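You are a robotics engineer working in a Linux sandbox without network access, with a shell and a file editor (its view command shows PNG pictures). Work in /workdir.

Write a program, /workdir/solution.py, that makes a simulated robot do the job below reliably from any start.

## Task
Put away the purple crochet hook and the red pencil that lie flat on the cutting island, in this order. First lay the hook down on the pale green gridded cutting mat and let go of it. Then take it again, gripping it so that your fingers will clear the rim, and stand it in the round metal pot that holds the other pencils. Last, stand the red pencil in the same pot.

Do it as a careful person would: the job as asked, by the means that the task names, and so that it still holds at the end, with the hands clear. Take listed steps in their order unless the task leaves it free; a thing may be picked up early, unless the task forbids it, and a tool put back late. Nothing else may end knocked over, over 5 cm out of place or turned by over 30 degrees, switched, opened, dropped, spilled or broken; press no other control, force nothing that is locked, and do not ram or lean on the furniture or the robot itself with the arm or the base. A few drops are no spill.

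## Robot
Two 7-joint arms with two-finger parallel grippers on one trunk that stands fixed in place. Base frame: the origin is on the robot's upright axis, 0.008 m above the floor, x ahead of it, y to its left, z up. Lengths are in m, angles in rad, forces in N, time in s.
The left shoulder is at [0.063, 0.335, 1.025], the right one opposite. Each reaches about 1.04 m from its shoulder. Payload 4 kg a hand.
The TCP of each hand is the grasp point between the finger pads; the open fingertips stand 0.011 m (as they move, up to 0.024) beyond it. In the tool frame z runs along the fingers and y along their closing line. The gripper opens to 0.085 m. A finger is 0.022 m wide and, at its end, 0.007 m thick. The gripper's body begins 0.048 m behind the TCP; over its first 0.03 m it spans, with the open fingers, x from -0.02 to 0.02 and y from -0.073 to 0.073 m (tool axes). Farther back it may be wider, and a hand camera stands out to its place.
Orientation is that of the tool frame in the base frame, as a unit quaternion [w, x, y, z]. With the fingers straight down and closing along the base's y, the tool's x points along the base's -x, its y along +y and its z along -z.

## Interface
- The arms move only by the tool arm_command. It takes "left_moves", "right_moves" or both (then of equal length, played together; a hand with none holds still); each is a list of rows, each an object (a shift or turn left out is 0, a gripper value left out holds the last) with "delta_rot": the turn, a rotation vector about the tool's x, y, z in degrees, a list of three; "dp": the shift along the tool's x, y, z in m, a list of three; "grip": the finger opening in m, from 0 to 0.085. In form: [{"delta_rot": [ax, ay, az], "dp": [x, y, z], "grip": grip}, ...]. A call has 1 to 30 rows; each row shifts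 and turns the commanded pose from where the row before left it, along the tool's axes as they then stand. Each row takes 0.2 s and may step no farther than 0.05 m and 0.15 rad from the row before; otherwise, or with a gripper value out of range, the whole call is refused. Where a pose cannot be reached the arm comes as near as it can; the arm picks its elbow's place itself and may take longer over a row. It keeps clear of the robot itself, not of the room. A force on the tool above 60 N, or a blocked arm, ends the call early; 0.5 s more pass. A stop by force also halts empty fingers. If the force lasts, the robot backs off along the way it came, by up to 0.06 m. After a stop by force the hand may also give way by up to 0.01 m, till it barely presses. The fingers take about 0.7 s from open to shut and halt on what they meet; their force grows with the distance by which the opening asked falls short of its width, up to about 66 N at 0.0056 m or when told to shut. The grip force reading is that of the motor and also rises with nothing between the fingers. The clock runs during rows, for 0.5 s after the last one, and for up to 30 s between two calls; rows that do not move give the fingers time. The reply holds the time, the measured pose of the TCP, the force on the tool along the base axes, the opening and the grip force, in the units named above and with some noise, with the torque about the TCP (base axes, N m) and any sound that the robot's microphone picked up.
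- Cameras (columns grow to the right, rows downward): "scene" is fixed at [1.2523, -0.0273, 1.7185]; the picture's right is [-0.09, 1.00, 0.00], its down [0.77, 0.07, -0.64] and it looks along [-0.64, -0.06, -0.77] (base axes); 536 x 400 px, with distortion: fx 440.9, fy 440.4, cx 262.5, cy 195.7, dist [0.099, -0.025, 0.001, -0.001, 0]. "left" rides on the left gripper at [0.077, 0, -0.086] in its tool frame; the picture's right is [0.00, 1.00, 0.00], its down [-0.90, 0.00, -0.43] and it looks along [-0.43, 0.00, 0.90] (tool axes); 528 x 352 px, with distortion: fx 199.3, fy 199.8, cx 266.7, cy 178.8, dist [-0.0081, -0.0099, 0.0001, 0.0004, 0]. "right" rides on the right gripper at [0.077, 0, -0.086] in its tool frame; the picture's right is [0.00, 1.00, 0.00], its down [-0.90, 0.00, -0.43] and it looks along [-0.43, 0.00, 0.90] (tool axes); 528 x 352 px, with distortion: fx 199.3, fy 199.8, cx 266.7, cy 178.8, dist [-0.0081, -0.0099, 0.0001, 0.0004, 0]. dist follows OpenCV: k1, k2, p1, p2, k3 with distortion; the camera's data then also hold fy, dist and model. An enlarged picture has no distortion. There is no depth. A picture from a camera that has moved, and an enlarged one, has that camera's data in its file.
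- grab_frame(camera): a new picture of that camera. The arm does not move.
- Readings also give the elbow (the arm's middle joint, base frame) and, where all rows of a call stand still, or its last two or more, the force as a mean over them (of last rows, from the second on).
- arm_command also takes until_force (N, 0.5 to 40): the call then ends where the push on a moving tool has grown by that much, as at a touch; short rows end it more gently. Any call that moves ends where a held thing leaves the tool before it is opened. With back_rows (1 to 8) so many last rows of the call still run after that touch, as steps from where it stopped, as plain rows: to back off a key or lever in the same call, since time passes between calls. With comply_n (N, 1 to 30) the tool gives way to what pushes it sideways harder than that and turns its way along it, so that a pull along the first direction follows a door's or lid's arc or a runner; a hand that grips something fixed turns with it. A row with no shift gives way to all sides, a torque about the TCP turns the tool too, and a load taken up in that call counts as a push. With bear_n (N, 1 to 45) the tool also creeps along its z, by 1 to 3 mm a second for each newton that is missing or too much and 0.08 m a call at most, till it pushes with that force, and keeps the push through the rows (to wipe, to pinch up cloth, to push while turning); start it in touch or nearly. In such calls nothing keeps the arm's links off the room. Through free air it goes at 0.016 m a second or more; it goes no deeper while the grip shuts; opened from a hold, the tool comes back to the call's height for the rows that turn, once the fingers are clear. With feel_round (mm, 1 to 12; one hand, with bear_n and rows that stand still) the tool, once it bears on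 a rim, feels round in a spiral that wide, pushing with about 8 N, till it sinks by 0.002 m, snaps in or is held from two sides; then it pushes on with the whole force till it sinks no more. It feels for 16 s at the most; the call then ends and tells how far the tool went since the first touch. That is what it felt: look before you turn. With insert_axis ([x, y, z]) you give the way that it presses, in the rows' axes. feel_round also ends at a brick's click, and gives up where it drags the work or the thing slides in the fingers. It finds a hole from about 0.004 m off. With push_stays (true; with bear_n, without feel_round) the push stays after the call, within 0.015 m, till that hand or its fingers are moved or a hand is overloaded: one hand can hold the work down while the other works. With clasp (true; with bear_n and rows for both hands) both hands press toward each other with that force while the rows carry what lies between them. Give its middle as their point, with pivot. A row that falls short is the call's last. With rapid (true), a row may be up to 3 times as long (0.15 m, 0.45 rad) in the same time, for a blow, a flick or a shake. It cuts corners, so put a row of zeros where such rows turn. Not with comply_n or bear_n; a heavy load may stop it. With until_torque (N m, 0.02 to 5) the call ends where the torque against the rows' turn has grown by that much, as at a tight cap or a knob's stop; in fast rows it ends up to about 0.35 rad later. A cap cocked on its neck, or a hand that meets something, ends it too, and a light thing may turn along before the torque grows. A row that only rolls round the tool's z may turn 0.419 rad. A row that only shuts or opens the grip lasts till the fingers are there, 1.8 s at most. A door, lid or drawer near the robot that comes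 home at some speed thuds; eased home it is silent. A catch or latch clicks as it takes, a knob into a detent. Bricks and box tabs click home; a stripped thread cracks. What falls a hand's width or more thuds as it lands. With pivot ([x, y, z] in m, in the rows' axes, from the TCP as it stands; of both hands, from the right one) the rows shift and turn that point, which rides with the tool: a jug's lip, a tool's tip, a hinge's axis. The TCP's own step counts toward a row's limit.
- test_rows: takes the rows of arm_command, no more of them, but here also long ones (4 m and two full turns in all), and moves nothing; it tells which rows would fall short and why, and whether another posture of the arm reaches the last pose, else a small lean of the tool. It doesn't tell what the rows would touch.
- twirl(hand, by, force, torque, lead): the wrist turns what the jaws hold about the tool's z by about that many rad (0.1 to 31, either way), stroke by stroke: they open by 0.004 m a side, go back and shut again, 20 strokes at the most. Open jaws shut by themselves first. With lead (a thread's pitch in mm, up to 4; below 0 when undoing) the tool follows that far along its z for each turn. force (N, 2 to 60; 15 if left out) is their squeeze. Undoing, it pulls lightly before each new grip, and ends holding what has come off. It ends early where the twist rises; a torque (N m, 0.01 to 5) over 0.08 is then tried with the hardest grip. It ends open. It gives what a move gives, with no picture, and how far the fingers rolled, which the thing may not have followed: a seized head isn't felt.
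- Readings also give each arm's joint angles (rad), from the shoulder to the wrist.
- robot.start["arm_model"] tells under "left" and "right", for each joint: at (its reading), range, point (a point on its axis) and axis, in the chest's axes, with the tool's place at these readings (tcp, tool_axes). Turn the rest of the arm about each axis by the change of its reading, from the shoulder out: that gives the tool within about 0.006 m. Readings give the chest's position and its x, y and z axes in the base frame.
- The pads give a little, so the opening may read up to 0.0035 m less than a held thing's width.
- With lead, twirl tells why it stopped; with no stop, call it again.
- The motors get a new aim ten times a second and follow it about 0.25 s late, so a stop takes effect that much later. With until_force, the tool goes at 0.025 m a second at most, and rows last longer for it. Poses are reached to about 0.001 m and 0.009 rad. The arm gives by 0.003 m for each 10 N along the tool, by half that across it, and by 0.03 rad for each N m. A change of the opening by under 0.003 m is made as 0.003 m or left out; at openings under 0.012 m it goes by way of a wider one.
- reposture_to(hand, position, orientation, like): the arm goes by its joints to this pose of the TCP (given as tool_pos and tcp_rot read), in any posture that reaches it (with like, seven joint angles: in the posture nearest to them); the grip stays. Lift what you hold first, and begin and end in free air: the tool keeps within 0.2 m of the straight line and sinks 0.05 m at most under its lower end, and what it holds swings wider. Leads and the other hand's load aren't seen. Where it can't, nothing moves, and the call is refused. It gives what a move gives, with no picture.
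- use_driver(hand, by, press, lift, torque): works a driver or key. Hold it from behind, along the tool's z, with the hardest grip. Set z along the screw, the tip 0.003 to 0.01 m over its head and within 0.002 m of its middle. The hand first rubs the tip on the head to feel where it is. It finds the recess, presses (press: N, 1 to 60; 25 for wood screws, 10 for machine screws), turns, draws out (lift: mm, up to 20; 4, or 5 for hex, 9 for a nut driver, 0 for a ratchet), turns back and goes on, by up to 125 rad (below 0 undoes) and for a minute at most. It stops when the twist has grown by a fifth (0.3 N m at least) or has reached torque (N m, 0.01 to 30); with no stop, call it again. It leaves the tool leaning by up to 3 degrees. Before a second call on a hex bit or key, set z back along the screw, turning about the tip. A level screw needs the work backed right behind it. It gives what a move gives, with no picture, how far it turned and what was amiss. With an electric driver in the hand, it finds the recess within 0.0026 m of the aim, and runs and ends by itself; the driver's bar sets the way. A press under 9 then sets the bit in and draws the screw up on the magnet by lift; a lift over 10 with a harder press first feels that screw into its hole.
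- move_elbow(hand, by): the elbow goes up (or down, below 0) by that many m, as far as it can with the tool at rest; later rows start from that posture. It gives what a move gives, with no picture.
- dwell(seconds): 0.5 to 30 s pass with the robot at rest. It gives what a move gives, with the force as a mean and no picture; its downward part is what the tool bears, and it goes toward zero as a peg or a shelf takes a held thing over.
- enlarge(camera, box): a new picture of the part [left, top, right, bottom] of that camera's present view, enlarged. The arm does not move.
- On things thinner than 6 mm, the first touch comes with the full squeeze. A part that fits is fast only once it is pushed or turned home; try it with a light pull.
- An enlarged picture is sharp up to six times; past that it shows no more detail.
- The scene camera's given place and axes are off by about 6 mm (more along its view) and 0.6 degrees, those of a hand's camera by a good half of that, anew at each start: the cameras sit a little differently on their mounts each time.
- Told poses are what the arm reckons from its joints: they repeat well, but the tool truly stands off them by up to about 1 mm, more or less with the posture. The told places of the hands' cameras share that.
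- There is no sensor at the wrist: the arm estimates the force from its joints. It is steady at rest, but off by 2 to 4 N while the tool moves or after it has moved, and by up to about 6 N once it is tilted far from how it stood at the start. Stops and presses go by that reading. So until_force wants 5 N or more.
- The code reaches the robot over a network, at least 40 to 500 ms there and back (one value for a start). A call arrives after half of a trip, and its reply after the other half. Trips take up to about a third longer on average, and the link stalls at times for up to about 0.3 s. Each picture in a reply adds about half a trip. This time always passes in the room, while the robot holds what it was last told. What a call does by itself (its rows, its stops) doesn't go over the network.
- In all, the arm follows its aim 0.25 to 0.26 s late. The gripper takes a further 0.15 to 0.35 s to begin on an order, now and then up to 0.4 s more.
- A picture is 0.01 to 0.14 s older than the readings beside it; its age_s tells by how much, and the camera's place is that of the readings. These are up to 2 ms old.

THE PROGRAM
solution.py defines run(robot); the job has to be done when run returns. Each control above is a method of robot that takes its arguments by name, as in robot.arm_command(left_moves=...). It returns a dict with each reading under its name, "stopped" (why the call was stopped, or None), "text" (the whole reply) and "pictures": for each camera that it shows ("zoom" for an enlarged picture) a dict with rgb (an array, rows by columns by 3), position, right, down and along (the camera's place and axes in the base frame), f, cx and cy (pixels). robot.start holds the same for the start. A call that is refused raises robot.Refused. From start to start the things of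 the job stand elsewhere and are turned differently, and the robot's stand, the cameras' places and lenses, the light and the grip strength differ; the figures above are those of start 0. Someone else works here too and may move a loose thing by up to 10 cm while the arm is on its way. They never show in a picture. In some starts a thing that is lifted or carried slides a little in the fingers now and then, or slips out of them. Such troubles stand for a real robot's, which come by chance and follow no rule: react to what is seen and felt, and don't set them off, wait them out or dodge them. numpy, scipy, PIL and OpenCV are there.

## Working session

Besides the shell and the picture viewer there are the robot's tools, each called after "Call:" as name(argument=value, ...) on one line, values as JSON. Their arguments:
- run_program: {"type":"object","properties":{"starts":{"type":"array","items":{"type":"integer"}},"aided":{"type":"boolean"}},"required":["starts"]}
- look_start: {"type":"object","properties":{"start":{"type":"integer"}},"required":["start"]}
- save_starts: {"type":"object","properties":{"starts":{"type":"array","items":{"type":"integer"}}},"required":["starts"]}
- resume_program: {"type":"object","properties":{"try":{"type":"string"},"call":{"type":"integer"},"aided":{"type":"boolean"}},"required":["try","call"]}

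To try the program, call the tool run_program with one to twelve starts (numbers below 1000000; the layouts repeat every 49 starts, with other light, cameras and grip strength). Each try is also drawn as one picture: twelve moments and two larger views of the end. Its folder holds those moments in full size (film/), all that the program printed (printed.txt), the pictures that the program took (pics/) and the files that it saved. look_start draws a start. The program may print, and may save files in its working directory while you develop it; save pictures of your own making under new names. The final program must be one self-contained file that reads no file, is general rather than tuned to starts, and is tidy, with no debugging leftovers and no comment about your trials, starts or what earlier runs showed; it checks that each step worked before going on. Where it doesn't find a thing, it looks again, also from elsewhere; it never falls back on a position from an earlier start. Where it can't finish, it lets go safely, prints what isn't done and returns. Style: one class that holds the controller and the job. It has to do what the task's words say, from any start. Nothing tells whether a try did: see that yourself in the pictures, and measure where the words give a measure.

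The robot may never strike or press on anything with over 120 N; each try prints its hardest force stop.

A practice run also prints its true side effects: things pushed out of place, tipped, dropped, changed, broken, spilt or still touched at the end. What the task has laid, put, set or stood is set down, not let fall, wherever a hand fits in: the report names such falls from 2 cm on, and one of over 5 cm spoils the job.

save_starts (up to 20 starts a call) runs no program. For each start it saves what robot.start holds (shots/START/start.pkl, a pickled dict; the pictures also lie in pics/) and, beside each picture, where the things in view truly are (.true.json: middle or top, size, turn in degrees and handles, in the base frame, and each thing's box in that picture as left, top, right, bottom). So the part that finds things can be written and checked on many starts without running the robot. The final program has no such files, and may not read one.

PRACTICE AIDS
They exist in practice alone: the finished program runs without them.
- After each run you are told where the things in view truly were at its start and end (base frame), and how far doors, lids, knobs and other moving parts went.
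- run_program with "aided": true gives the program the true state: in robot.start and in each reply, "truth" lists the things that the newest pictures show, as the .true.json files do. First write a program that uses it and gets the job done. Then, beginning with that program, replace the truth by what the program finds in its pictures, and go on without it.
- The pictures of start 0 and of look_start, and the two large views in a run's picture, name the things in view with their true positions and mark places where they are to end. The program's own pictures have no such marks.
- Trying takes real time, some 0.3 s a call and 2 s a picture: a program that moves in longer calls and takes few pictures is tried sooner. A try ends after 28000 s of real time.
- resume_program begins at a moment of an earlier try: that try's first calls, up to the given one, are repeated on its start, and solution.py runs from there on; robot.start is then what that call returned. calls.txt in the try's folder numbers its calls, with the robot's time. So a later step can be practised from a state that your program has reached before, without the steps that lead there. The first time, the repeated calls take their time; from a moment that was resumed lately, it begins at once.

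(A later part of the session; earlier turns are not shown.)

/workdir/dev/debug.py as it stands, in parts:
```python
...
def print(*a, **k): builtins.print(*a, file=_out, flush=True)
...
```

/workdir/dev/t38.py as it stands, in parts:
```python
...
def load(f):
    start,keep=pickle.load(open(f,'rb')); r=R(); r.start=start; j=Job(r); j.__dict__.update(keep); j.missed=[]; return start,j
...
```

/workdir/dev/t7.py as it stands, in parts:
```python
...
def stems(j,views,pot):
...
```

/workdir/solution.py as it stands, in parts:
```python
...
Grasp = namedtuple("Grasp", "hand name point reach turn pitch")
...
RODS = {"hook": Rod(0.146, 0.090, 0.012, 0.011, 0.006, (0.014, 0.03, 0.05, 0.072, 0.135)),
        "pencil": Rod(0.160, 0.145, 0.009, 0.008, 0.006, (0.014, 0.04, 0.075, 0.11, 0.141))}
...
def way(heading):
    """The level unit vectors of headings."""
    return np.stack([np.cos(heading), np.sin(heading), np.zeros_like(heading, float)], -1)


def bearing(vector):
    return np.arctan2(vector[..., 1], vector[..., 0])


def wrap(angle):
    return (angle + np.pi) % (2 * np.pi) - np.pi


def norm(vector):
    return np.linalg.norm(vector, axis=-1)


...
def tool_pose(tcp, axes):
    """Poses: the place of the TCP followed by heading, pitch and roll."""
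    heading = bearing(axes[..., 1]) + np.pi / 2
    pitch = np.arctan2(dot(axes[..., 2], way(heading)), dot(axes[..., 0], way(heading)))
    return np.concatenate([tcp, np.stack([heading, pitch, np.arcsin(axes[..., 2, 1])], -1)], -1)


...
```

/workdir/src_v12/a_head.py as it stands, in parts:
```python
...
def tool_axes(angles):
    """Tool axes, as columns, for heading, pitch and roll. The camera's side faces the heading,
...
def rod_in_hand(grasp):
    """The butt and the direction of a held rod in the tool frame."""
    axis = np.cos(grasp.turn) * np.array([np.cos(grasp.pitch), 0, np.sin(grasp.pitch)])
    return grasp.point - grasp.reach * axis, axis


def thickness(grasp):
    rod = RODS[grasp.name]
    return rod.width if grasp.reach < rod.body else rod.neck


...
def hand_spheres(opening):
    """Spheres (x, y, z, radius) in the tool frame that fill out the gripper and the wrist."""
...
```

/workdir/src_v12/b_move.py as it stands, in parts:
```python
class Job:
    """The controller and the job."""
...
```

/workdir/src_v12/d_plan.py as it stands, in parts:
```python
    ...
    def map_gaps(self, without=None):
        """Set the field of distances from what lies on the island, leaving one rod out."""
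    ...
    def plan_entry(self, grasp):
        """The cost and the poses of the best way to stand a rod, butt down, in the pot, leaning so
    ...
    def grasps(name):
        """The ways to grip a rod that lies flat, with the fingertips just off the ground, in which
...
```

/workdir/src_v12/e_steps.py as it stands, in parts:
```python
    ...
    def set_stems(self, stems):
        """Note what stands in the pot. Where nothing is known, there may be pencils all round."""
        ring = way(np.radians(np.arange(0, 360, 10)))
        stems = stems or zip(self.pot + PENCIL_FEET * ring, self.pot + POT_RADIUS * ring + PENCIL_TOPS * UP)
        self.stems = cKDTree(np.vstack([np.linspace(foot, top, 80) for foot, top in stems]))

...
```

```bash
cd /workdir && timeout 550 python3 dev/skid4.py runs/036* runs/042* runs/043* runs/045* runs/053* runs/055* 2>&1 | sort -k3 -n | cut -c1-120; df -h /workdir | tail -1; nproc
```

```text
036_start161   foot  -4 side   6 lean  12/12 drop -1 potaz  -57 rel -178  r 27 tilt 22 -> 22 after  32 
036_start155   foot  -1 side -11 lean  11/10 drop  0 potaz  110 rel -156  r 30 tilt 19 -> 19 after  41 
036_start158   foot   0 side  -4 lean  19/19 drop  3 potaz   75 rel   61  r 31 tilt 19 -> 19 after  26 
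036_start122   foot   4 side  -4 lean  17/17 drop  3 potaz  -52 rel   15  r 31 tilt 16 -> 16 after  34 
036_start125   foot   4 side  -4 lean  18/18 drop  4 potaz   81 rel   64  r 33 tilt 16 -> 16 after  28 
043_start149   foot   4 side   6 lean  10/ 9 drop  0 potaz  108 rel  164  r  4 tilt 38 -> 38 after  26 <<<
036_start159   foot   5 side  -2 lean  17/16 drop  3 potaz   76 rel   51  r 32 tilt 16 -> 17 after  29 
055_start149   foot   5 side  10 lean  10/ 9 drop  1 potaz  101 rel  157  r 32 tilt 17 -> 17 after  30 
036_start172   foot   6 side   5 lean   9/10 drop  1 potaz   51 rel  163  r 31 tilt 18 -> 18 after  33 
036_start174   foot   6 side   2 lean  17/17 drop  2 potaz   64 rel   37  r 32 tilt 16 -> 16 after  27 
043_start169   foot   6 side   5 lean   9/12 drop  0 potaz   58 rel  161  r 30 tilt 19 -> 19 after  30 
043_start153   foot   7 side  -0 lean  15/15 drop  0 potaz   64 rel   27  r 31 tilt 17 -> 17 after  22 
045_start112   foot   7 side   0 lean  10/ 9 drop -0 potaz   22 rel  171  r 21 tilt 29 -> 29 after  26 <<<
053_start365   foot   7 side   1 lean   8/10 drop  0 potaz  -35 rel  168  r 18 tilt 30 -> 30 after  30 <<<
045_start162   foot   8 side   2 lean  14/13 drop  0 potaz  -56 rel   -1  r 32 tilt 16 -> 16 after  26 
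043_start154   foot   9 side  -5 lean  13/13 drop  3 potaz  -47 rel    7  r 34 tilt 14 -> 14 after  30 
043_start125   foot  10 side  -1 lean  14/13 drop  5 potaz   65 rel   39  r 33 tilt 14 -> 14 after  25 
043_start152   foot  10 side   2 lean  14/12 drop  2 potaz   61 rel   35  r 35 tilt 14 -> 37 after  27 <<<
045_start157   foot  10 side   7 lean  14/13 drop  0 potaz  -72 rel  -28  r 33 tilt 15 -> 15 after  27 
042_start161   foot  11 side  14 lean  14/14 drop  3 potaz   31 rel  -69  r 36 tilt 15 -> 15 after  32 
042_start169   foot  11 side -11 lean   7/ 9 drop  1 potaz  164 rel -155  r 33 tilt 16 -> 16 after  24 
042_start316   foot  11 side   4 lean   8/ 9 drop  1 potaz  120 rel  172  r 33 tilt 15 -> 15 after  29 
042_start63    foot  11 side  10 lean  15/15 drop  4 potaz   36 rel  -64  r 35 tilt 15 -> 15 after  32 
043_start147   foot  11 side   1 lean  13/15 drop  0 potaz   65 rel   29  r 33 tilt 16 -> 16 after  26 
043_start150   foot  11 side  -3 lean  14/13 drop  2 potaz  -52 rel    2  r 34 tilt 13 -> 13 after  32 
043_start158   foot  12 side  -2 lean  13/13 drop  5 potaz   72 rel   48  r 35 tilt 13 -> 14 after  25 
053_start112   foot  12 side   8 lean  13/14 drop  4 potaz   43 rel  -47  r 34 tilt 13 -> 16 after  32 
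055_start63    foot  12 side   5 lean  11/12 drop  7 potaz   32 rel  -58  r 33 tilt 14 -> 25 after  34 <<<
043_start148   foot  13 side   3 lean  13/12 drop  0 potaz   61 rel   25  r 34 tilt 14 -> 14 after  25 
045_start152   foot  13 side   3 lean  13/13 drop  4 potaz   61 rel   35  r 35 tilt 13 -> 13 after  24 
045_start160   foot  13 side   2 lean  12/12 drop  5 potaz  -67 rel  -29  r 35 tilt 13 -> 14 after  28 
045_start164   foot  13 side  -0 lean  12/13 drop  1 potaz   64 rel   29  r 34 tilt 13 -> 13 after  28 
053_start225   foot  13 side   1 lean  12/13 drop  1 potaz  -69 rel  -37  r 32 tilt 16 -> 16 after  40 
055_start152   foot  13 side   1 lean  13/13 drop -1 potaz  -64 rel  -29  r 29 tilt 19 -> 30 after  32 <<<
045_start156   foot  14 side  -1 lean  12/12 drop  4 potaz  -65 rel    0  r 36 tilt 12 -> 13 after  25 
045_start165   foot  14 side  -6 lean  12/13 drop  0 potaz  -60 rel  -24  r 34 tilt 15 -> 15 after  26 
055_start158   foot  14 side   1 lean  12/12 drop  0 potaz   60 rel   27  r 34 tilt 14 -> 15 after  29 
042_start109   foot  15 side   5 lean  14/13 drop  1 potaz   66 rel   43  r 36 tilt 13 -> 13 after  26 
042_start122   foot  15 side  -7 lean  13/13 drop  0 potaz  -59 rel  -11  r 34 tilt 14 -> 14 after  29 
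042_start218   foot  15 side  -5 lean   7/ 7 drop  0 potaz   86 rel -174  r 35 tilt 13 -> 13 after  30 
042_start54    foot  15 side   7 lean  13/13 drop -1 potaz   57 rel   30  r 34 tilt 14 -> 14 after  26 
042_start77    foot  15 side  -5 lean  13/14 drop  0 potaz  -53 rel    9  r 21 tilt 27 -> 27 after  34 <<<
043_start151   foot  15 side  -5 lean  12/12 drop -0 potaz  -57 rel  -13  r 34 tilt 13 -> 13 after  29 
045_start166   foot  15 side   4 lean  12/15 drop  0 potaz   56 rel   14  r 32 tilt 14 -> 14 after  28 
055_start77    foot  15 side  -3 lean  12/13 drop  0 potaz  -58 rel  -15  r 34 tilt 13 -> 13 after  38 
042_start158   foot  16 side  -1 lean  13/13 drop  2 potaz   73 rel   49  r 36 tilt 12 -> 12 after  26 
042_start69    foot  16 side  -3 lean  13/15 drop  2 potaz  -57 rel   15  r 33 tilt 14 -> 14 after  34 
043_start77    foot  16 side   1 lean  12/13 drop  0 potaz  -61 rel  -18  r 34 tilt 13 -> 13 after  35 
045_start163   foot  16 side   3 lean  12/13 drop  0 potaz  -70 rel  -31  r 34 tilt 14 -> 14 after  34 
042_start125   foot  17 side   7 lean  13/13 drop  2 potaz   58 rel   30  r 35 tilt 13 -> 13 after  26 
045_start149   foot  17 side  -2 lean  12/12 drop  0 potaz  -64 rel  -28  r 35 tilt 13 -> 13 after  27 
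055_start217   foot  17 side -28 lean   7/ 7 drop  1 potaz  114 rel   88  r 39 tilt  9 -> 34 after  34 <<<
045_start77    foot  18 side  -0 lean  11/12 drop  0 potaz  -60 rel  -17  r 34 tilt 13 -> 13 after  34 
053_start217   foot  18 side   5 lean  11/11 drop  0 potaz   57 rel   31  r 34 tilt 12 -> 12 after  39 
/dev/vda        252G   10G   72G  13% /
2
```

```bash
cd /workdir && python3 -c "import mujoco" 2>&1 | tail -1; cat > dev/trace.py <<'EOF'
# time series of a released rod: foot and rim contact in polar coordinates of the pot
import pickle,numpy as np,sys
sys.path.insert(0,'/workdir')
import solution as S
np.set_printoptions(precision=3,suppress=True,linewidth=220)
name=sys.argv[1]
for d in sys.argv[2:]:
    start,log,keep=pickle.load(open('runs/'+d+'/log.pkl','rb')); g=None; on=0; last=None
    print(d)
    for i,(n,k,r,tag) in enumerate(log):
        if 'job' in r: g=S.Grasp(*r['job'][0][:len(S.Grasp._fields)])
        for t in r.get('truth',[]):
            if t['name']=='pencil pot' and 'centre' in t: pot=np.array(t['centre']); yaw=t['yaw']
        if tag=='/stand/touch' and g.name==name: on=24
        if on<=0 or 'clock' not in r: continue
        on-=1
        def pol(c): e=(np.array(c)-pot)*1000; return '(az%4.0f r%3.0f z%3.0f)'%(np.degrees(S.wrap(S.bearing(e)-np.radians(yaw))),np.hypot(*e[:2]),e[2]+60)
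        def az(t): return np.degrees(S.wrap(S.bearing(np.array(t['centre'])-pot)-np.radians(yaw)))
        if name=='hook': c=[t for t in r.get('truth',[]) if t['name']=='crochet hook']
        else: c=[t for t in r.get('truth',[]) if t['name']=='pencil' and abs(t['size'][2]-.16)<.002 and not (abs(S.wrap(np.radians(az(t)+152)))<.12 and t['tilt']<12)]
        if not c: continue
        h=g.hand; R=S.Rotation.from_quat(np.roll(r[h+'_tcp_rot'],-1)).as_matrix(); tcp=np.array(r[h+'_tool_pos'])
        s='%s tilt %s yaw %s'%(pol(c[0]['centre']),c[0]['tilt'],c[0]['yaw'])
        if s!=last or on>19: print('  ',i+1,tag,r['clock'],'pinch',pol(tcp+R@g.point),r[h+'_grip_width'],s)
        last=s
EOF
python3 dev/trace.py pencil 043_start152 055_start152 055_start63 042_start77 053_start112 043_start149 045_start112; python3 - <<'EOF'
import pickle
start,log,keep=pickle.load(open('/workdir/runs/055_start152/log.pkl','rb'))
for t in log[-3][2].get('truth',[]):
    if t['name'] in ('pencil','crochet hook','pencil pot'): print(t)
EOF
```

```text
043_start152
   170 /stand/touch 327.1 pinch (az  64 r 43 z138) 0.0077 (az  65 r 30 z 85) tilt 12 yaw 108.0
   171 /stand 328.2 pinch (az  64 r 44 z138) 0.0163 (az  64 r 35 z 82) tilt 14 yaw 109.0
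   172 /stand 334.6 pinch (az -34 r 51 z348) 0.0161 (az 108 r  9 z 70) tilt 37 yaw 105.0
   175 /inspect_pot/travel 341.8 pinch (az -48 r109 z264) 0.0161 (az 108 r  9 z 70) tilt 37 yaw 105.0
055_start152
   179 /stand/touch 343.6 pinch (az -63 r 43 z138) 0.0089 (az -62 r 30 z 83) tilt 13 yaw -41.0
   180 /stand 344.9 pinch (az -63 r 43 z138) 0.0173 (az -63 r 29 z 81) tilt 19 yaw -43.0
   181 /stand 350.3 pinch (az -73 r 50 z179) 0.0173 (az -76 r 18 z 75) tilt 30 yaw -50.0
   182 /stand 355.6 pinch (az-115 r 66 z347) 0.0173 (az -76 r 18 z 75) tilt 30 yaw -50.0
055_start63
   136 /stand/touch 321.8 pinch (az  40 r 38 z146) 0.0088 (az  43 r 28 z 90) tilt 12 yaw 9.0
   137 /stand 323.3 pinch (az  40 r 38 z146) 0.0163 (az  54 r 33 z 83) tilt 14 yaw 4.0
   138 /stand 328.4 pinch (az  37 r 43 z181) 0.0163 (az  39 r 24 z 78) tilt 25 yaw -5.0
   139 /stand 334.1 pinch (az 135 r 28 z357) 0.0163 (az  39 r 24 z 78) tilt 25 yaw -5.0
042_start77
   136 /stand/touch 316.1 pinch (az -60 r 47 z140) 0.009 (az -63 r 34 z 82) tilt 14 yaw 31.0
   137 /stand 317.6 pinch (az -61 r 47 z140) 0.0176 (az -68 r 21 z 77) tilt 27 yaw 38.0
   138 /stand 324.2 pinch (az -33 r 81 z346) 0.0176 (az -68 r 21 z 77) tilt 27 yaw 38.0
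   141 /inspect_pot/travel 332.6 pinch (az -16 r113 z277) 0.0176 (az -68 r 21 z 77) tilt 27 yaw 38.0
053_start112
   164 /stand/touch 323.1 pinch (az  54 r 44 z144) 0.0088 (az  59 r 31 z 87) tilt 14 yaw 9.0
   165 /stand 324.2 pinch (az  54 r 44 z144) 0.0176 (az  55 r 34 z 83) tilt 13 yaw 9.0
   166 /stand 330.9 pinch (az  54 r 44 z180) 0.0176 (az  40 r 35 z 82) tilt 16 yaw 11.0
   167 /stand 336.3 pinch (az 128 r 31 z356) 0.0176 (az  40 r 35 z 82) tilt 16 yaw 11.0
043_start149
   153 /stand/touch 296.9 pinch (az 120 r 28 z139) 0.0088 (az 126 r 19 z 84) tilt 9 yaw 30.0
   154 /stand 297.9 pinch (az 120 r 28 z139) 0.0173 (az 121 r  4 z 69) tilt 38 yaw 26.0
   155 /stand 304.1 pinch (az  -6 r 46 z349) 0.0173 (az 121 r  4 z 69) tilt 38 yaw 26.0
   158 /inspect_pot/travel 311.3 pinch (az -13 r112 z272) 0.0173 (az 121 r  4 z 69) tilt 38 yaw 26.0
045_start112
   140 /stand/touch 278.1 pinch (az  22 r 31 z138) 0.0088 (az  22 r 21 z 84) tilt 9 yaw 130.0
   141 /stand 279.3 pinch (az  22 r 31 z138) 0.0168 (az  38 r 21 z 76) tilt 29 yaw 121.0
   142 /stand 285.8 pinch (az 153 r 47 z349) 0.0168 (az  38 r 21 z 76) tilt 29 yaw 121.0
   145 /inspect_pot/travel 293.1 pinch (az 162 r107 z266) 0.0168 (az  38 r 21 z 76) tilt 29 yaw 121.0
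{'name': 'crochet hook', 'centre': [0.485, -0.05, 1.014], 'size': [0.012, 0.146, 0.011], 'yaw': 50.0, 'tilt': 106, 'foot_top_z': [0.943, 1.086]}
{'name': 'pencil pot', 'top': [0.461, -0.03, 0.943], 'size': [0.074, 0.074], 'yaw': -95.0}
{'name': 'pencil', 'centre': [0.443, -0.033, 1.014], 'size': [0.009, 0.008, 0.16], 'yaw': -50.0, 'tilt': 30, 'foot_top_z': [0.942, 1.087]}
{'name': 'pencil', 'centre': [0.448, -0.065, 1.029], 'size': [0.009, 0.008, 0.176], 'yaw': -96.0, 'tilt': 14, 'foot_top_z': [0.942, 1.116]}
{'name': 'pencil', 'centre': [0.47, -0.066, 1.025], 'size': [0.009, 0.008, 0.168], 'yaw': -96.0, 'tilt': 13, 'foot_top_z': [0.942, 1.108]}
{'name': 'pencil', 'centre': [0.5, -0.025, 1.03], 'size': [0.009, 0.008, 0.176], 'yaw': -95.0, 'tilt': 9, 'foot_top_z': [0.943, 1.118]}
{'name': 'pencil', 'centre': [0.424, -0.018, 1.026], 'size': [0.009, 0.008, 0.168], 'yaw': -95.0, 'tilt': 9, 'foot_top_z': [0.943, 1.11]}
{'name': 'pencil', 'centre': [0.483, 0.002, 1.034], 'size': [0.009, 0.008, 0.184], 'yaw': -95.0, 'tilt': 8, 'foot_top_z': [0.942, 1.126]}
{'name': 'pencil', 'centre': [0.447, 0.004, 1.022], 'size': [0.009, 0.008, 0.16], 'yaw': -95.0, 'tilt': 8, 'foot_top_z': [0.942, 1.102]}
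{'name': 'pencil pot', 'centre': [0.461, -0.03, 0.999], 'size': [0.104, 0.104, 0.12], 'yaw': -95.0, 'tilt': 0, 'foot_top_z': [0.939, 1.059]}
```

```bash
cd /workdir && cat dev/rim.py dev/potmove.py | head -60; timeout 300 python3 dev/rim.py runs/045* runs/053* runs/055* | cut -c1-150; python3 dev/potmove.py runs/053* runs/055* | cut -c1-200 | head
```

```text
import pickle,sys,os,numpy as np
from scipy.spatial.transform import Rotation as Ro
for d in sys.argv[1:]:
    if not os.path.exists(d+'/log.pkl'): continue
    try: start,log,keep=pickle.load(open(d+'/log.pkl','rb'))
    except Exception: continue
    o=''; g=None
    for i,(n,k,r,tag) in enumerate(log,1):
        for t in r.get('truth',[]):
            if t['name']=='pencil pot' and 'centre' in t: c=np.array(t['centre'])
        if 'job' in r: g=r['job'][0]
        if tag=='/stand/touch' and (i==len(log) or log[i][3]!=tag):
            h=g[0]; q=r[h+'_tcp_rot']; A=Ro.from_quat(np.r_[q[1:],q[0]]).as_matrix(); w=r[h+'_grip_width']/2
            P=np.array([(x,s*(w+y),z) for x in np.linspace(-.011,.011,12) for s in(-1,1) for y in(0,.0035,.007) for z in np.linspace(0,.024,7)])@A.T+r[h+'_tool_pos']
            rr=np.linalg.norm(P[:,:2]-c[:2],axis=1); z=P[:,2]-c[2]-.06
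            gap=np.hypot(np.maximum(np.abs(rr-.0505)-.0015,0),np.maximum(z,0)).min()
            o+=' | %s p%.0f gap %4.1f low %4.1f'%(g[1][0],np.degrees(g[5]),gap*1e3,z.min()*1e3)
    print(d[5:].ljust(13),o)
import pickle,sys,os,numpy as np
np.set_printoptions(precision=0,suppress=True,linewidth=200)
for d in sys.argv[1:]:
    if not os.path.exists(d+'/log.pkl'): continue
    try: start,log,keep=pickle.load(open(d+'/log.pkl','rb'))
    except Exception: continue
    ref=None; out=[]; pens=None
    for i,(n,k,r,tag) in enumerate(log,1):
        T=r.get('truth',[])
        for t in T:
            if t['name']=='pencil pot' and 'centre' in t:
                c=np.array(t['centre'])*1000
                if ref is None: ref=(c,t['yaw'])
                if np.linalg.norm(c-ref[0])>1.3 or abs(t['yaw']-ref[1])>1.5 or t['tilt']>0: out.append('%d %s pot %s %d %d'%(i,tag[-14:],c-ref[0],t['yaw']-ref[1],t['tilt'])); ref=(c,t['yaw'])
        if ref is None: continue
        P=[(t['size'][2],np.array(t['centre'])*1000) for t in T if t['name']=='pencil' and 'centre' in t and t['size'][2]>0.161]
        if pens is None and len(P)==5: pens=P
        elif pens:
            for s,c in P:
                k=min(range(5),key=lambda k:np.linalg.norm(pens[k][1]-c)+1e5*abs(pens[k][0]-s))
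                if np.linalg.norm(pens[k][1]-c)>2.1: out.append('%d %s pen %s'%(i,tag[-14:],c-pens[k][1])); pens[k]=(s,c)
    print(d,' | '.join(out[:7]))
045_start112   | h p50 gap 14.4 low  3.4 | p p60 gap 21.3 low  9.7
045_start149   | h p60 gap  4.8 low  4.3 | p p60 gap  5.9 low  3.4
045_start152   | h p50 gap  3.9 low  1.1 | p p50 gap  4.9 low  3.8
045_start156   | h p60 gap  5.4 low  4.9 | p p50 gap  5.2 low  5.0
045_start157   | h p60 gap  5.2 low  4.5 | p p60 gap 10.1 low  7.8
045_start160   | h p60 gap  6.7 low  5.5 | p p50 gap  6.4 low  5.9
045_start162   | h p60 gap  6.1 low  6.0 | p p60 gap  5.5 low  4.6
045_start163   | h p60 gap  5.4 low  4.4 | p p60 gap  6.5 low  4.2
045_start164   | h p60 gap  4.5 low  4.5 | p p60 gap  5.3 low  3.7
045_start165   | h p60 gap  4.8 low  4.0 | p p60 gap  6.8 low  5.0
045_start166   | h p60 gap  5.6 low  5.6 | p p60 gap  6.0 low  4.2
045_start77    | h p60 gap  5.2 low  5.2 | p p50 gap  5.9 low  4.6
053_start112   | h p50 gap 15.5 low  4.2 | p p40 gap  4.8 low  3.9
053_start217   | h p60 gap  5.1 low  4.0 | p p60 gap  6.1 low  4.0
053_start225   | h p60 gap  6.6 low  5.1 | p p50 gap  5.9 low  4.9
053_start365   | h p60 gap  4.5 low  3.9 | p p60 gap 24.4 low 11.7
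055_start149   | h p60 gap  3.2 low  2.6 | p p60 gap 23.2 low  9.9
055_start152   | h p60 gap  4.2 low  3.1 | p p60 gap  5.4 low  3.5
055_start158   | h p60 gap  5.3 low  5.3 | p p60 gap  5.0 low  3.1
055_start217   | h p60 gap  5.4 low  4.3 | p p60 gap 10.2 low  7.9
055_start63    | h p50 gap 18.5 low  3.1 | p p40 gap  5.8 low  5.8
055_start77    | h p60 gap  4.7 low  4.7 | p p60 gap  7.4 low  5.2
runs/053_start112 
runs/053_start217 77 /stand pen [1. 3. 1.]
runs/053_start225 
runs/053_start365 187 /stand pot [-1.  1.  0.] 0 0
runs/055_start149 140 /stand pen [-2.  0. -1.]
runs/055_start152 
runs/055_start158 
runs/055_start217 144 /stand pen [-2.  0.  1.] | 146 /stand pen [-32.   6. -12.] | 146 /stand pen [-27. -22. -14.] | 146 /stand pen [ 24. -10. -13.]
runs/055_start63 
runs/055_start77 
```

```bash
cd /workdir && cat > dev/rel.py <<'EOF'
# per release: true gap to the rim, drop, lean relative to the hand, foot slip at opening and at withdrawal
import pickle,numpy as np,sys,os
sys.path.insert(0,'/workdir')
import solution as S
rows=[]
for d in sys.argv[1:]:
    if not os.path.exists(d+'/log.pkl'): continue
    cache=d+'/rel.pkl'
    if os.path.exists(cache): rows+=pickle.load(open(cache,'rb')); continue
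    try: start,log,keep=pickle.load(open(d+'/log.pkl','rb'))
    except Exception: continue
    g=None; mine=[]
    for i,e in enumerate(log):
        if len(e)<4: break
        n,k,r,tag=e
        if 'job' in r: g=r['job'][0]
        for t in r.get('truth',[]):
            if t['name']=='pencil pot' and 'centre' in t: pot=np.array(t['centre'])-[0,0,.06]; yaw=t['yaw']
        if tag=='/stand/touch' and i+8<len(log) and log[i+1][3]!=tag and g:
            h,name,point=g[:3]; held=None; fin=[]; touched=bool(r['stopped']); nheld=0
            for m in range(i,min(i+16,len(log))):
                r=log[m][2]
                def az(t): return np.degrees(S.wrap(S.bearing(np.array(t['centre'])-pot)-np.radians(yaw)))
                if name=='hook': c=[t for t in r.get('truth',[]) if t['name']=='crochet hook']
                else: c=[t for t in r.get('truth',[]) if t['name']=='pencil' and abs(t['size'][2]-.16)<.002 and not (abs(S.wrap(np.radians(az(t)+152)))<.12 and t['tilt']<12)]
                if not c or 'clock' not in r: continue
                if r[h+'_grip_width']<0.011 and not fin: held=(r,c[0]); nheld+=1
                else: fin.append((r,c[0]))
            if not held or len(fin)<2: continue
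            r,t=held; R=S.Rotation.from_quat(np.roll(r[h+'_tcp_rot'],-1)).as_matrix(); L=S.RODS[name].length
            p=np.array(r[h+'_tool_pos'])+R@point-pot; c=np.array(t['centre'])-pot; u=(p-c)/np.linalg.norm(p-c)
            foot=c-L/2*u; at=c+u*(0.12-c[2])/u[2]; rr=0.045 if name=='hook' else 0.0435
            w=S.way(S.bearing(u)); b=at[:2]@w[:2]; fall=-b+np.sqrt(max(b*b-at[:2]@at[:2]+rr*rr,0))
            v=at+fall*w-foot; v/=np.linalg.norm(v); exp=foot+L/2*v
            c1,c2=(np.array(f[1]['centre'])-pot for f in (fin[0],fin[-1]))
            mine.append(dict(d=d[5:],name=name,fall=1000*fall,drop=1000*(t['foot_top_z'][0]-pot[2]-.004),rel=np.degrees(S.wrap(S.bearing(u)-S.tool_pose(p,R)[3])),
                s1=1000*(c1-exp)@w,t1=1000*(c1-exp)@np.cross(S.UP,w),s2=1000*(c2-c1)@w,t2=1000*(c2-c1)@np.cross(S.UP,w),touched=touched,nheld=nheld,F=r[h+'_contact_force'][2],
                side=1000*fall*w@R[:,1]*1.15,open=1000*(fin[0][0][h+'_grip_width']-r[h+'_grip_width']),span=1000*(fin[-1][1]['foot_top_z'][1]-fin[-1][1]['foot_top_z'][0])/L/10))
    pickle.dump(mine,open(cache,'wb')); rows+=mine
pickle.dump(rows,open('/tmp/rel.pkl','wb'))
def show(r): print('%(d)-13s %(name)-6s fall %(fall)3.0f side %(side)3.0f drop %(drop)2.0f rel %(rel)4.0f stop %(touched)d n%(nheld)d F%(F)4.1f op %(open)2.0f| open %(s1)3.0f %(t1)3.0f | out %(s2)3.0f %(t2)3.0f | span %(span).0f'%r)
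if os.environ.get('ALL'):
    for r in rows: show(r)
else:
    for r in rows:
        if r['s1']<-3.5 or np.hypot(r['s2'],r['t2'])>3.5: show(r)
def table(key,edges,f=lambda v:v):
    print(key)
    for a,b in zip(edges,edges[1:]):
        q=[r for r in rows if a<=f(r[key])<b]
        if q: print('  %5.1f..%5.1f n %3d  slip at opening %2d (big %d)  at withdrawal %2d (big %d)'%(a,b,len(q),sum(r['s1']<-3.5 for r in q),sum(r['s1']<-8 for r in q),sum(np.hypot(r['s2'],r['t2'])>3.5 for r in q),sum(r['s2']<-7 for r in q)))
table('fall',[-9,2,5,8,12,18,99]); table('drop',[-9,.5,1.5,2.5,3.5,9]); table('side',[0,1,2,3,4,6,99],abs)
EOF
timeout 570 python3 dev/rel.py runs/026* runs/029* runs/030* runs/032* runs/033* runs/036* runs/042* runs/043* runs/045* runs/053* runs/055*
```

```text
026_start53   hook   fall   8 side   7 drop  2 rel -125 stop 1 n2 F 2.9 op  8| open  -6   6 | out   4   2 | span 99
026_start54   hook   fall  14 side  -5 drop  2 rel  162 stop 1 n2 F 1.3 op  8| open -31  -1 | out   0   0 | span 84
026_start60   hook   fall  13 side  -1 drop  2 rel  176 stop 1 n2 F-1.1 op  8| open  -6   0 | out   0   0 | span 100
026_start61   hook   fall  13 side  -1 drop  2 rel  178 stop 1 n2 F 0.3 op  8| open  -7   1 | out   0   0 | span 100
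026_start62   hook   fall  15 side  -2 drop  2 rel    7 stop 1 n2 F 3.8 op  8| open  -7   1 | out   0   0 | span 100
026_start63   pencil fall   2 side   2 drop  1 rel  -60 stop 0 n1 F-0.7 op  7| open  -0   1 | out -13  24 | span 98
029_start61   hook   fall  17 side  -5 drop  2 rel  166 stop 1 n2 F-0.6 op  8| open -11   0 | out  -6  -1 | span 100
029_start72   pencil fall  17 side  -3 drop -1 rel    8 stop 0 n1 F 2.7 op  9| open   1   1 | out   1   8 | span 98
029_start74   hook   fall  19 side  -2 drop  2 rel  175 stop 1 n2 F 0.5 op  8| open  -9   1 | out   0   0 | span 94
029_start76   pencil fall  14 side -14 drop  0 rel  118 stop 0 n1 F 2.9 op  8| open  -3   1 | out   3  -8 | span 97
029_start78   hook   fall  15 side  15 drop  0 rel -117 stop 0 n3 F 3.3 op  8| open  -7   4 | out   9   2 | span 99
032_start108  pencil fall   3 side  -3 drop  1 rel   50 stop 1 n2 F 1.2 op  8| open   1  -0 | out  -1  -4 | span 99
032_start109  hook   fall  21 side  -5 drop  2 rel  167 stop 1 n2 F-0.4 op  8| open -15   0 | out  -4  -1 | span 100
032_start110  pencil fall   4 side  -4 drop  1 rel   50 stop 1 n2 F-0.2 op  8| open   0   0 | out  -1  -7 | span 99
032_start112  pencil fall  15 side  -2 drop -0 rel  173 stop 0 n1 F 0.1 op  8| open -13   7 | out   0   0 | span 90
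032_start113  pencil fall   1 side  -1 drop  0 rel   26 stop 0 n1 F 2.0 op  8| open   0   3 | out  -0  -4 | span 98
032_start114  pencil fall   6 side  -5 drop  9 rel   46 stop 1 n2 F-1.5 op  9| open   2  -2 | out  -2  -6 | span 99
032_start115  hook   fall  13 side   2 drop  2 rel   -7 stop 1 n2 F 2.1 op  8| open  -5   2 | out   2  -1 | span 99
032_start116  pencil fall   3 side  -3 drop  0 rel   45 stop 0 n1 F 5.8 op  8| open   1  -1 | out  -1  -6 | span 98
032_start118  pencil fall   4 side  -3 drop  1 rel   39 stop 0 n1 F 0.0 op  8| open   1   1 | out  -1  -6 | span 98
032_start98   pencil fall   3 side   1 drop  0 rel  -19 stop 0 n1 F 3.0 op  8| open  -4   1 | out   0   0 | span 96
033_start109  pencil fall   1 side  -1 drop  2 rel   47 stop 0 n1 F 0.8 op  8| open   2  -0 | out  -1  -5 | span 99
033_start119  pencil fall   4 side  -4 drop -1 rel   50 stop 0 n1 F 2.3 op  9| open   0   0 | out  -2  -5 | span 98
033_start121  pencil fall   3 side  -2 drop  1 rel   38 stop 0 n1 F 1.3 op  8| open   1   1 | out  -1  -4 | span 98
033_start122  hook   fall   4 side  -4 drop  2 rel   50 stop 0 n1 F 0.6 op  8| open  -0  -0 | out -23   4 | span 84
033_start123  pencil fall   3 side  -2 drop  2 rel   40 stop 1 n2 F 4.0 op  8| open   1   1 | out  -1  -6 | span 98
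033_start125  hook   fall   7 side  -4 drop  4 rel   33 stop 0 n1 F 1.3 op  8| open  -1  -4 | out -25   0 | span 84
033_start126  pencil fall   5 side  -2 drop -1 rel   24 stop 0 n1 F 0.9 op  8| open  -0   1 | out  -0  -4 | span 98
033_start127  pencil fall   3 side   3 drop  0 rel  -43 stop 0 n1 F 0.8 op  8| open   2  -2 | out  -2   4 | span 99
033_start158  hook   fall  18 side  -2 drop  1 rel  176 stop 0 n3 F-1.2 op  8| open -30   4 | out   0   0 | span 84
036_start125  hook   fall  24 side   9 drop  2 rel -161 stop 1 n2 F-1.7 op  8| open  -3  -5 | out -24   6 | span 84
036_start158  hook   fall  17 side   1 drop  2 rel -177 stop 1 n2 F-0.4 op  8| open -20   4 | out   0   0 | span 86
036_start161  hook   fall  24 side  16 drop  1 rel -144 stop 1 n2 F 0.7 op  8| open  -7 -16 | out   0   0 | span 98
036_start169  hook   fall  17 side  12 drop  0 rel -143 stop 0 n3 F 0.3 op  8| open -10   1 | out   0   0 | span 100
042_start158  hook   fall   6 side  -3 drop  3 rel   22 stop 0 n1 F 0.9 op  8| open -12  -3 | out  -4   1 | span 92
042_start77   pencil fall   1 side  -0 drop  0 rel    9 stop 0 n1 F 1.8 op  9| open -13   1 | out   0   0 | span 92
043_start125  pencil fall   6 side  -5 drop  5 rel   39 stop 0 n1 F 2.3 op  8| open  -0   0 | out  -0   6 | span 99
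043_start149  pencil fall  19 side  -6 drop  0 rel  164 stop 0 n1 F 1.5 op  8| open -25  -5 | out   0   0 | span 82
043_start152  pencil fall   5 side  -3 drop  2 rel   35 stop 0 n1 F 2.0 op  9| open   2  -0 | out -29   5 | span 84
045_start112  pencil fall  16 side  -3 drop -0 rel  171 stop 0 n1 F 3.4 op  8| open -12   5 | out   0   0 | span 91
045_start152  pencil fall   5 side  -3 drop  4 rel   35 stop 0 n1 F 3.1 op  8| open   0   1 | out  -0   4 | span 99
053_start112  pencil fall   5 side   4 drop  4 rel  -47 stop 0 n1 F 4.4 op  9| open   0  -1 | out   1  -9 | span 98
053_start217  hook   fall   7 side   5 drop  3 rel  -38 stop 0 n1 F-1.3 op  8| open  -2   4 | out -23  -3 | span 86
053_start365  pencil fall  19 side  -5 drop  0 rel  168 stop 0 n1 F 2.1 op  8| open -13  -1 | out   0   0 | span 90
055_start152  pencil fall   5 side   3 drop -1 rel  -29 stop 0 n1 F 1.9 op  8| open  -4  -1 | out -11  -4 | span 91
055_start158  pencil fall   4 side  -2 drop  0 rel   27 stop 0 n1 F 0.4 op  8| open   0   1 | out  -0   6 | span 98
055_start217  pencil fall   4 side  -4 drop  1 rel   88 stop 0 n3 F-0.2 op  8| open   0   1 | out  -9  27 | span 86
055_start63   hook   fall  18 side   6 drop -0 rel -163 stop 0 n3 F 1.3 op  8| open -20 -10 | out  -9   5 | span 84
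055_start63   pencil fall  10 side  10 drop  7 rel  -58 stop 0 n1 F 0.8 op  7| open  -4   7 | out  -6  -9 | span 94
055_start77   hook   fall  11 side  -1 drop  2 rel    5 stop 0 n1 F 1.5 op  8| open  -5  -1 | out   0   0 | span 99
fall
   -9.0..  2.0 n  17  slip at opening  1 (big 1)  at withdrawal  3 (big 1)
    2.0..  5.0 n  46  slip at opening  2 (big 0)  at withdrawal 15 (big 4)
    5.0..  8.0 n  30  slip at opening  2 (big 1)  at withdrawal  7 (big 2)
    8.0.. 12.0 n  23  slip at opening  2 (big 0)  at withdrawal  1 (big 0)
   12.0.. 18.0 n  53  slip at opening 12 (big 7)  at withdrawal  4 (big 0)
   18.0.. 99.0 n  33  slip at opening  6 (big 5)  at withdrawal  3 (big 2)
drop
   -9.0..  0.5 n  72  slip at opening 10 (big 7)  at withdrawal 11 (big 2)
    0.5..  1.5 n  32  slip at opening  2 (big 1)  at withdrawal  6 (big 2)
    1.5..  2.5 n  57  slip at opening 11 (big 5)  at withdrawal  8 (big 3)
    2.5..  3.5 n  23  slip at opening  1 (big 1)  at withdrawal  2 (big 1)
    3.5..  9.0 n  17  slip at opening  1 (big 0)  at withdrawal  5 (big 1)
side
    0.0..  1.0 n  44  slip at opening  4 (big 2)  at withdrawal  2 (big 0)
    1.0..  2.0 n  47  slip at opening  5 (big 1)  at withdrawal  2 (big 1)
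    2.0..  3.0 n  32  slip at opening  5 (big 4)  at withdrawal 10 (big 1)
    3.0..  4.0 n  19  slip at opening  0 (big 0)  at withdrawal  6 (big 2)
    4.0..  6.0 n  38  slip at opening  4 (big 4)  at withdrawal  7 (big 3)
    6.0.. 99.0 n  22  slip at opening  7 (big 3)  at withdrawal  6 (big 2)
```

```bash
cd /workdir && rm -rf src && cp -r src_v11 src && ./build.sh final && cmp solution.py final_v2.py && cat > dev/mk_states.py <<'EOF'
import pickle,glob,os,numpy as np,sys
sys.path.insert(0,'/workdir')
import solution as S
out={}
for d in sorted(glob.glob('runs/0[2-5]*_start*'),reverse=True):
    s=int(d.split('start')[1])
    if s%49 in out or not os.path.exists(d+'/log.pkl'): continue
    try: start,log,keep=pickle.load(open(d+'/log.pkl','rb'))
    except Exception as e: continue
    if 'arm_model' not in start or not keep.get('pencils') or keep.get('relief') is None: continue
    yaw=None
    for e in log:
        for t in e[2].get('truth',[]):
            if t['name']=='pencil pot' and 'centre' in t: yaw=t['yaw']; pot=t['centre']
    if yaw is None: continue
    st={k:v for k,v in start.items() if k not in('pictures','truth')}
    out[s%49]=dict(d=d,start=st,yaw=yaw,truepot=pot,**{k:keep[k] for k in('relief','top','pot','pencils')})
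pickle.dump(out,open('dev/states.pkl','wb')); print(len(out),sorted(out))
EOF
timeout 570 python3 dev/mk_states.py; cat build.sh dev/sub.py; grep -n "debug" src/*.py
```

```text
1365 solution.py
30 [0, 1, 2, 3, 4, 5, 6, 7, 8, 9, 10, 11, 12, 13, 14, 15, 16, 17, 18, 19, 20, 21, 22, 23, 24, 25, 26, 27, 28, 29]
#!/bin/bash
cd /workdir
python3 - "$1" <<'PY'
import re,sys
parts=[open('src/'+f).read().strip('\n') for f in ('a_head.py','b_move.py','c_see.py','d_plan.py','e_steps.py')]
s=parts[0]+'\n\n\n'+'\n\n'.join(parts[1:])+'\n'
if sys.argv[1]=='final': s=''.join(l for l in s.splitlines(True) if not l.strip().startswith('self.debug'))
else: s+=open('dev/debug.py').read()
open('solution.py','w').write(s)
PY
python3 -m py_compile solution.py && wc -l solution.py
def sub(f,a,b):
    f='/workdir/src/'+f; s=open(f).read(); assert s.count(a)==1,(f,a,s.count(a)); open(f,'w').write(s.replace(a,b))
def between(f,a,b,new):
    f='/workdir/src/'+f; s=open(f).read(); assert s.count(a)==1,(f,a,s.count(a)); i=s.index(a); k=s.index(b,i+1); open(f,'w').write(s[:i]+new+s[k:])
src/c_see.py:265:        self.debug = scores[best], np.max(np.where(np.hypot(*(np.indices(shape) - np.array(best)[:, None, None])) * step > 0.012, scores, 0))
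src/c_see.py:327:        self.debug = scores[best]
src/c_see.py:427:        self.debug = kept.sum(), len(fits), shares[kept].max(), (weights * turned) @ votes
src/c_see.py:465:        self.debug = np.degrees(swings[best]), scores[best] / (best + 1)
src/d_plan.py:250:        self.debug = costs[best], holding[best]
src/e_steps.py:146:        self.debug = fit and (seen, fit[1], fit[2])
```

```bash
cd /workdir && cat > dev/entry_ev.py <<'EOF'
import pickle,numpy as np,sys,types,importlib
sys.path.insert(0,'/workdir')
S=importlib.import_module(sys.argv[1])
st=pickle.load(open('dev/states.pkl','rb'))
def job(s,turn=0):
    j=S.Job(types.SimpleNamespace(start=s['start']))
    j.relief,j.top,j.pot=s['relief'],s['top'],s['pot']
    R=S.Rotation.from_rotvec([0,0,turn]).as_matrix()
    j.pencils=[(j.pot+R@(a-j.pot),j.pot+R@(b-j.pot)) for a,b in s['pencils']]
    return j
def az(j,s,p): return np.degrees(S.wrap(S.bearing(p-j.pot)-np.radians(s['yaw'])))
def describe(j,s,g,c,path):
    p=path[-1]; A=S.tool_axes(p[3:]); b,a=S.rod_in_hand(g); foot=p[:3]+A@b; u=A@a
    at=foot+u*(0.116/u[2])-j.pot; w=S.way(S.bearing(u)); bb=at[:2]@w[:2]; fall=-bb+np.sqrt(bb*bb-at[:2]@at[:2]+.045**2)
    gaps=[]
    for op in (.008,.016):
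        sp=S.hand_spheres(S.thickness(g)+op); gaps.append(1000*min((j.stems.query(q[:3]+sp[:,:3]@S.tool_axes(q[3:]).T)[0]-sp[:,3]).min() for q in path))
    v=at+fall*w+j.pot-foot; v/=S.norm(v)
    return '%s%2.0f c%3.0f az%4.0f rel%4.0f f%2.0f g%2.0f/%2.0f'%(g.hand[0],np.degrees(g.pitch),min(c,999),az(j,s,at+j.pot),np.degrees(S.wrap(S.bearing(u)-p[3])),1000*fall,*gaps),(foot,foot+v*S.RODS[g.name].length)
for L in sorted(st):
    if len(sys.argv)>2 and str(L) not in sys.argv[2:]: continue
    s=st[L]; j=job(s)
    # keep only the pot's own pencils
    own=np.array([-152,-102,-8,10,102,151])
    j.pencils=[(a,b) for a,b in j.pencils if np.abs(S.wrap(np.radians(az(j,s,b)-own))).min()<0.22]
    j.map_gaps(); stems=list(j.pencils); o='%2d y%4.0f'%(L,s['yaw'])
    for name in S.RODS:
        j.set_stems(stems)
        plans=sorted([(*j.plan_entry(g),g) for g in j.grasps(name)],key=lambda x:x[0])
        t,stem=describe(j,s,plans[0][2],*plans[0][:2]); o+=' || '+t
        other=[p for p in plans if p[2].hand!=plans[0][2].hand][0]
        o+=' | '+describe(j,s,other[2],*other[:2])[0]; stems.append(stem)
    print(o,flush=True)
EOF
time python3 dev/entry_ev.py final_v2
```

```text
 0 y-176 || l60 c 20 az -64 rel -17 f 7 g18/16 | r60 c 32 az  57 rel -13 f12 g15/12 || l60 c  9 az  67 rel  26 f 7 g20/16 | r60 c 14 az  57 rel -17 f 7 g19/16
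 1 y -95 || r60 c 28 az  65 rel  27 f 7 g17/14 | l60 c 34 az -55 rel  -9 f11 g15/12 || l60 c 17 az -55 rel  -9 f 8 g18/15 | r60 c 21 az -55 rel -28 f 8 g16/12
 2 y 176 || l60 c 26 az  64 rel  27 f 7 g15/14 | r60 c 38 az  55 rel -13 f 8 g16/12 || l60 c 23 az -56 rel -17 f 7 g15/11 | r30 c 77 az -67 rel -55 f 7 g10/ 7
 3 y -86 || r60 c 27 az -64 rel -38 f 8 g18/15 | l60 c 28 az -55 rel   3 f11 g16/13 || r60 c 14 az  67 rel  35 f 7 g16/13 | l50 c 43 az  76 rel 180 f17 g11/ 8
 4 y-177 || l60 c 22 az  67 rel  27 f 7 g18/16 | r60 c 33 az  58 rel -13 f 8 g18/15 || l60 c 12 az -64 rel -15 f 7 g20/18 | r30 c 99 az -64 rel -55 f 7 g 8/ 7
 5 y -95 || l60 c 22 az -56 rel   3 f12 g19/16 | r60 c 24 az  65 rel  27 f 7 g18/15 || r60 c 10 az  66 rel  25 f 7 g19/17 | l40 c 43 az  68 rel 166 f17 g11/10
 6 y -96 || l60 c 25 az -64 rel -17 f 7 g17/14 | r60 c 31 az  66 rel  28 f 8 g16/14 || r60 c 12 az  67 rel  25 f 7 g18/17 | l60 c 45 az 127 rel 178 f18 g11/10
 7 y  -6 || l60 c 34 az  47 rel -35 f 8 g15/12 | r60 c 35 az -55 rel   3 f 8 g17/14 || r60 c 17 az -55 rel   5 f 7 g18/15 | l50 c 39 az -58 rel-165 f18 g12/10
 8 y -85 || l60 c 31 az -56 rel   3 f11 g15/12 | r60 c 33 az -65 rel -38 f 8 g15/14 || r60 c 34 az  64 rel  43 f 7 g13/12 | l50 c 44 az  70 rel-173 f19 g12/ 9
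 9 y-175 || l60 c 18 az  55 rel  10 f 7 g20/17 | r60 c 18 az  45 rel -28 f 7 g19/17 || l60 c  8 az -65 rel -18 f 7 g19/17 | r30 c 74 az -65 rel -58 f 7 g10/ 7
10 y-166 || l60 c 20 az  66 rel  30 f 7 g19/16 | r60 c 30 az  56 rel  -2 f 7 g18/16 || l60 c  8 az -64 rel -19 f 7 g18/17 | r30 c 89 az -64 rel -59 f 7 g 9/ 6
11 y -93 || r60 c 23 az  63 rel  30 f 7 g15/11 | l60 c 23 az -59 rel  -6 f15 g17/14 || l60 c 10 az -68 rel -26 f 7 g18/17 | r60 c 10 az -68 rel -35 f 7 g21/18
12 y -94 || r60 c 24 az  64 rel  27 f 7 g17/14 | l60 c 30 az -56 rel -19 f 8 g16/14 || l60 c 13 az -56 rel -17 f 7 g18/15 | r60 c 15 az -56 rel -27 f 7 g16/12
13 y 178 || l60 c 19 az  62 rel  27 f 7 g19/15 | r60 c 24 az  52 rel -20 f 7 g18/15 || l60 c 13 az -69 rel -26 f 7 g17/13 | r50 c 97 az  45 rel -19 f18 g 9/ 7
14 y   9 || l50 c 55 az -43 rel-156 f20 g11/ 7 | r40 c151 az-121 rel  72 f20 g 4/ 3 || l40 c 59 az  44 rel -57 f11 g13/10 | r40 c113 az-122 rel  75 f18 g 6/ 4
15 y-175 || l60 c 17 az  55 rel   0 f10 g18/15 | r60 c 19 az  45 rel -28 f 7 g18/17 || l60 c 12 az -56 rel   3 f 7 g19/16 | r30 c 88 az -66 rel -55 f 7 g 9/ 6
16 y -92 || r60 c 18 az  62 rel  30 f 7 g15/12 | l60 c 23 az -68 rel -37 f 7 g16/16 || l60 c  8 az -69 rel -26 f 7 g18/17 | r60 c 16 az -49 rel  35 f 7 g21/17
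17 y -95 || l60 c 22 az -57 rel  -6 f15 g17/14 | r60 c 26 az  65 rel  28 f 8 g16/13 || r60 c 10 az  66 rel  25 f 7 g18/15 | l60 c 41 az  84 rel 134 f10 g12/13
18 y 176 || l60 c 17 az  64 rel  30 f 7 g19/17 | r60 c 20 az  54 rel -18 f 7 g17/14 || l60 c  9 az -67 rel -26 f 7 g20/19 | r30 c 73 az -67 rel -55 f 7 g10/ 8
19 y 168 || l60 c 24 az -58 rel  -7 f 7 g17/14 | r60 c 30 az -68 rel -40 f 7 g16/14 || l60 c 14 az  72 rel  37 f 7 g17/17 | r50 c 21 az  72 rel  47 f 7 g17/15
20 y-177 || l60 c 23 az  57 rel  20 f 7 g15/12 | r60 c 26 az  47 rel -18 f 7 g16/12 || l60 c 11 az -73 rel -29 f 7 g18/17 | r30 c 55 az -64 rel -45 f 7 g12/ 8
21 y -85 || r60 c 22 az -65 rel -37 f 7 g18/16 | l60 c 27 az -56 rel   3 f11 g16/14 || r50 c 16 az  65 rel  37 f 6 g16/12 | l50 c 43 az  74 rel-177 f16 g11/ 8
22 y -48 || r60 c 23 az -62 rel -19 f 7 g17/14 | l40 c135 az -79 rel  54 f14 g 5/ 4 || r60 c 62 az -29 rel 166 f19 g14/12 | l50 c113 az-168 rel -22 f19 g 7/11
23 y-177 || l60 c 22 az -63 rel -17 f 7 g17/15 | r60 c 30 az  48 rel -32 f 8 g18/16 || l60 c  9 az  67 rel  29 f 7 g18/17 | r60 c 14 az  58 rel -14 f 7 g17/14
24 y 178 || l60 c 25 az  62 rel  19 f11 g17/15 | r60 c 30 az  53 rel -23 f 8 g19/16 || l60 c 10 az -69 rel -26 f 7 g18/15 | r30 c 86 az -69 rel -55 f 7 g10/ 6
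25 y -89 || l60 c 26 az -61 rel -28 f 8 g18/15 | r60 c 32 az  69 rel  37 f 7 g15/14 || r60 c 12 az  70 rel  35 f 7 g17/17 | l40 c 41 az  63 rel 163 f17 g13/ 9
26 y-177 || l60 c 22 az -63 rel -17 f 7 g19/15 | r60 c 29 az  48 rel -32 f 8 g18/16 || l60 c  8 az  67 rel  39 f 7 g18/16 | r60 c 13 az  58 rel -14 f 7 g17/14
27 y -86 || l60 c 27 az -55 rel  -7 f11 g17/14 | r60 c 34 az  66 rel  37 f 7 g14/12 || r50 c 14 az  67 rel  35 f 7 g18/14 | l60 c 37 az  83 rel 127 f14 g13/15
28 y-177 || l60 c 18 az  57 rel  10 f 7 g19/16 | r60 c 18 az  47 rel -28 f 7 g18/17 || l60 c 10 az -64 rel -15 f 7 g20/18 | r30 c 77 az -64 rel -55 f 7 g 9/ 6
29 y-179 || l60 c 19 az  59 rel  10 f 7 g19/17 | r60 c 22 az  49 rel -30 f 7 g18/15 || l60 c  9 az -61 rel   1 f 7 g18/15 | r50 c110 az  41 rel -16 f17 g 7/ 9
real	6m0.060s
user	5m53.385s
sys	0m6.469s
```

```bash
cd /workdir && ls dev | tr '\n' ' '; cat > dev/mk_holds.py <<'EOF'
import pickle,glob,os,numpy as np,sys
sys.path.insert(0,'/workdir')
import solution as S
out=[]
for d in sorted(glob.glob('runs/03[2-9]_start*')+glob.glob('runs/0[45]*_start*')):
    if not os.path.exists(d+'/log.pkl'): continue
    try: start,log,keep=pickle.load(open(d+'/log.pkl','rb'))
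    except Exception as e: continue
    for i,e in enumerate(log):
        r=e[2]
        if 'job' in r and 'zoom' in r.get('pictures',{}) and 'mount' in keep:
            g,frame,op,t=r['job']
            out.append(dict(d=d[5:],i=i+1,g=g,frame=frame,op=op,t=t,pic=r['pictures']['zoom'],mount=keep['mount'],box=e[1]['box'],truth=[x for x in r.get('truth',[]) if x['name'] in('pencil','crochet hook')]))
pickle.dump(out,open('dev/holds.pkl','wb')); print(len(out), out[0]['box'], out[0]['pic']['rgb'].shape, out[-1]['box'])
EOF
timeout 570 python3 dev/mk_holds.py
```

```text
arm.py base.py calls.py clear.py cloud1.pkl cloud11.pkl cloud14.pkl cloud16.pkl cloud17.pkl cloud18.pkl cloud19.pkl cloud2.pkl cloud21.pkl cloud22.pkl cloud27.pkl cloud7.pkl common.py data.py debug.py entry_ev.py evsum.py exp.sh exp_pen.py exp_rel.py exp_show.py flip.py h1.pkl h11.pkl h14.pkl h16.pkl h17.pkl h18.pkl h19.pkl h2.pkl h21.pkl h22.pkl h27.pkl h7.pkl hold.py lint.py m1.pkl m11.pkl m14.pkl m16.pkl m17.pkl m18.pkl m19.pkl m2.pkl m21.pkl m22.pkl m27.pkl m7.pkl matpics.py matpics2.py mk_states.py mont.py off.py own.py peek.py pencils.py pens.py pics.py post.py post2.py potmove.py rel.py relief.py replay.py rim.py scn.py skid.py skid2.py skid3.py skid4.py slips.py states.pkl sub.py sum.sh swivel.py t1.py t10.py t11.py t2.py t20.py t21.py t22.py t23.py t24.py t25.py t26.py t27.py t28.py t29.py t3.py t30.py t31.py t32.py t33.py t34.py t35.py t36.py t37.py t38.py t4.py t5.py t6.py t7.py t8.py t9.py trace.py track.py 179 [250, 78, 310, 164] (354, 528, 3) [250, 69, 310, 169]
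```

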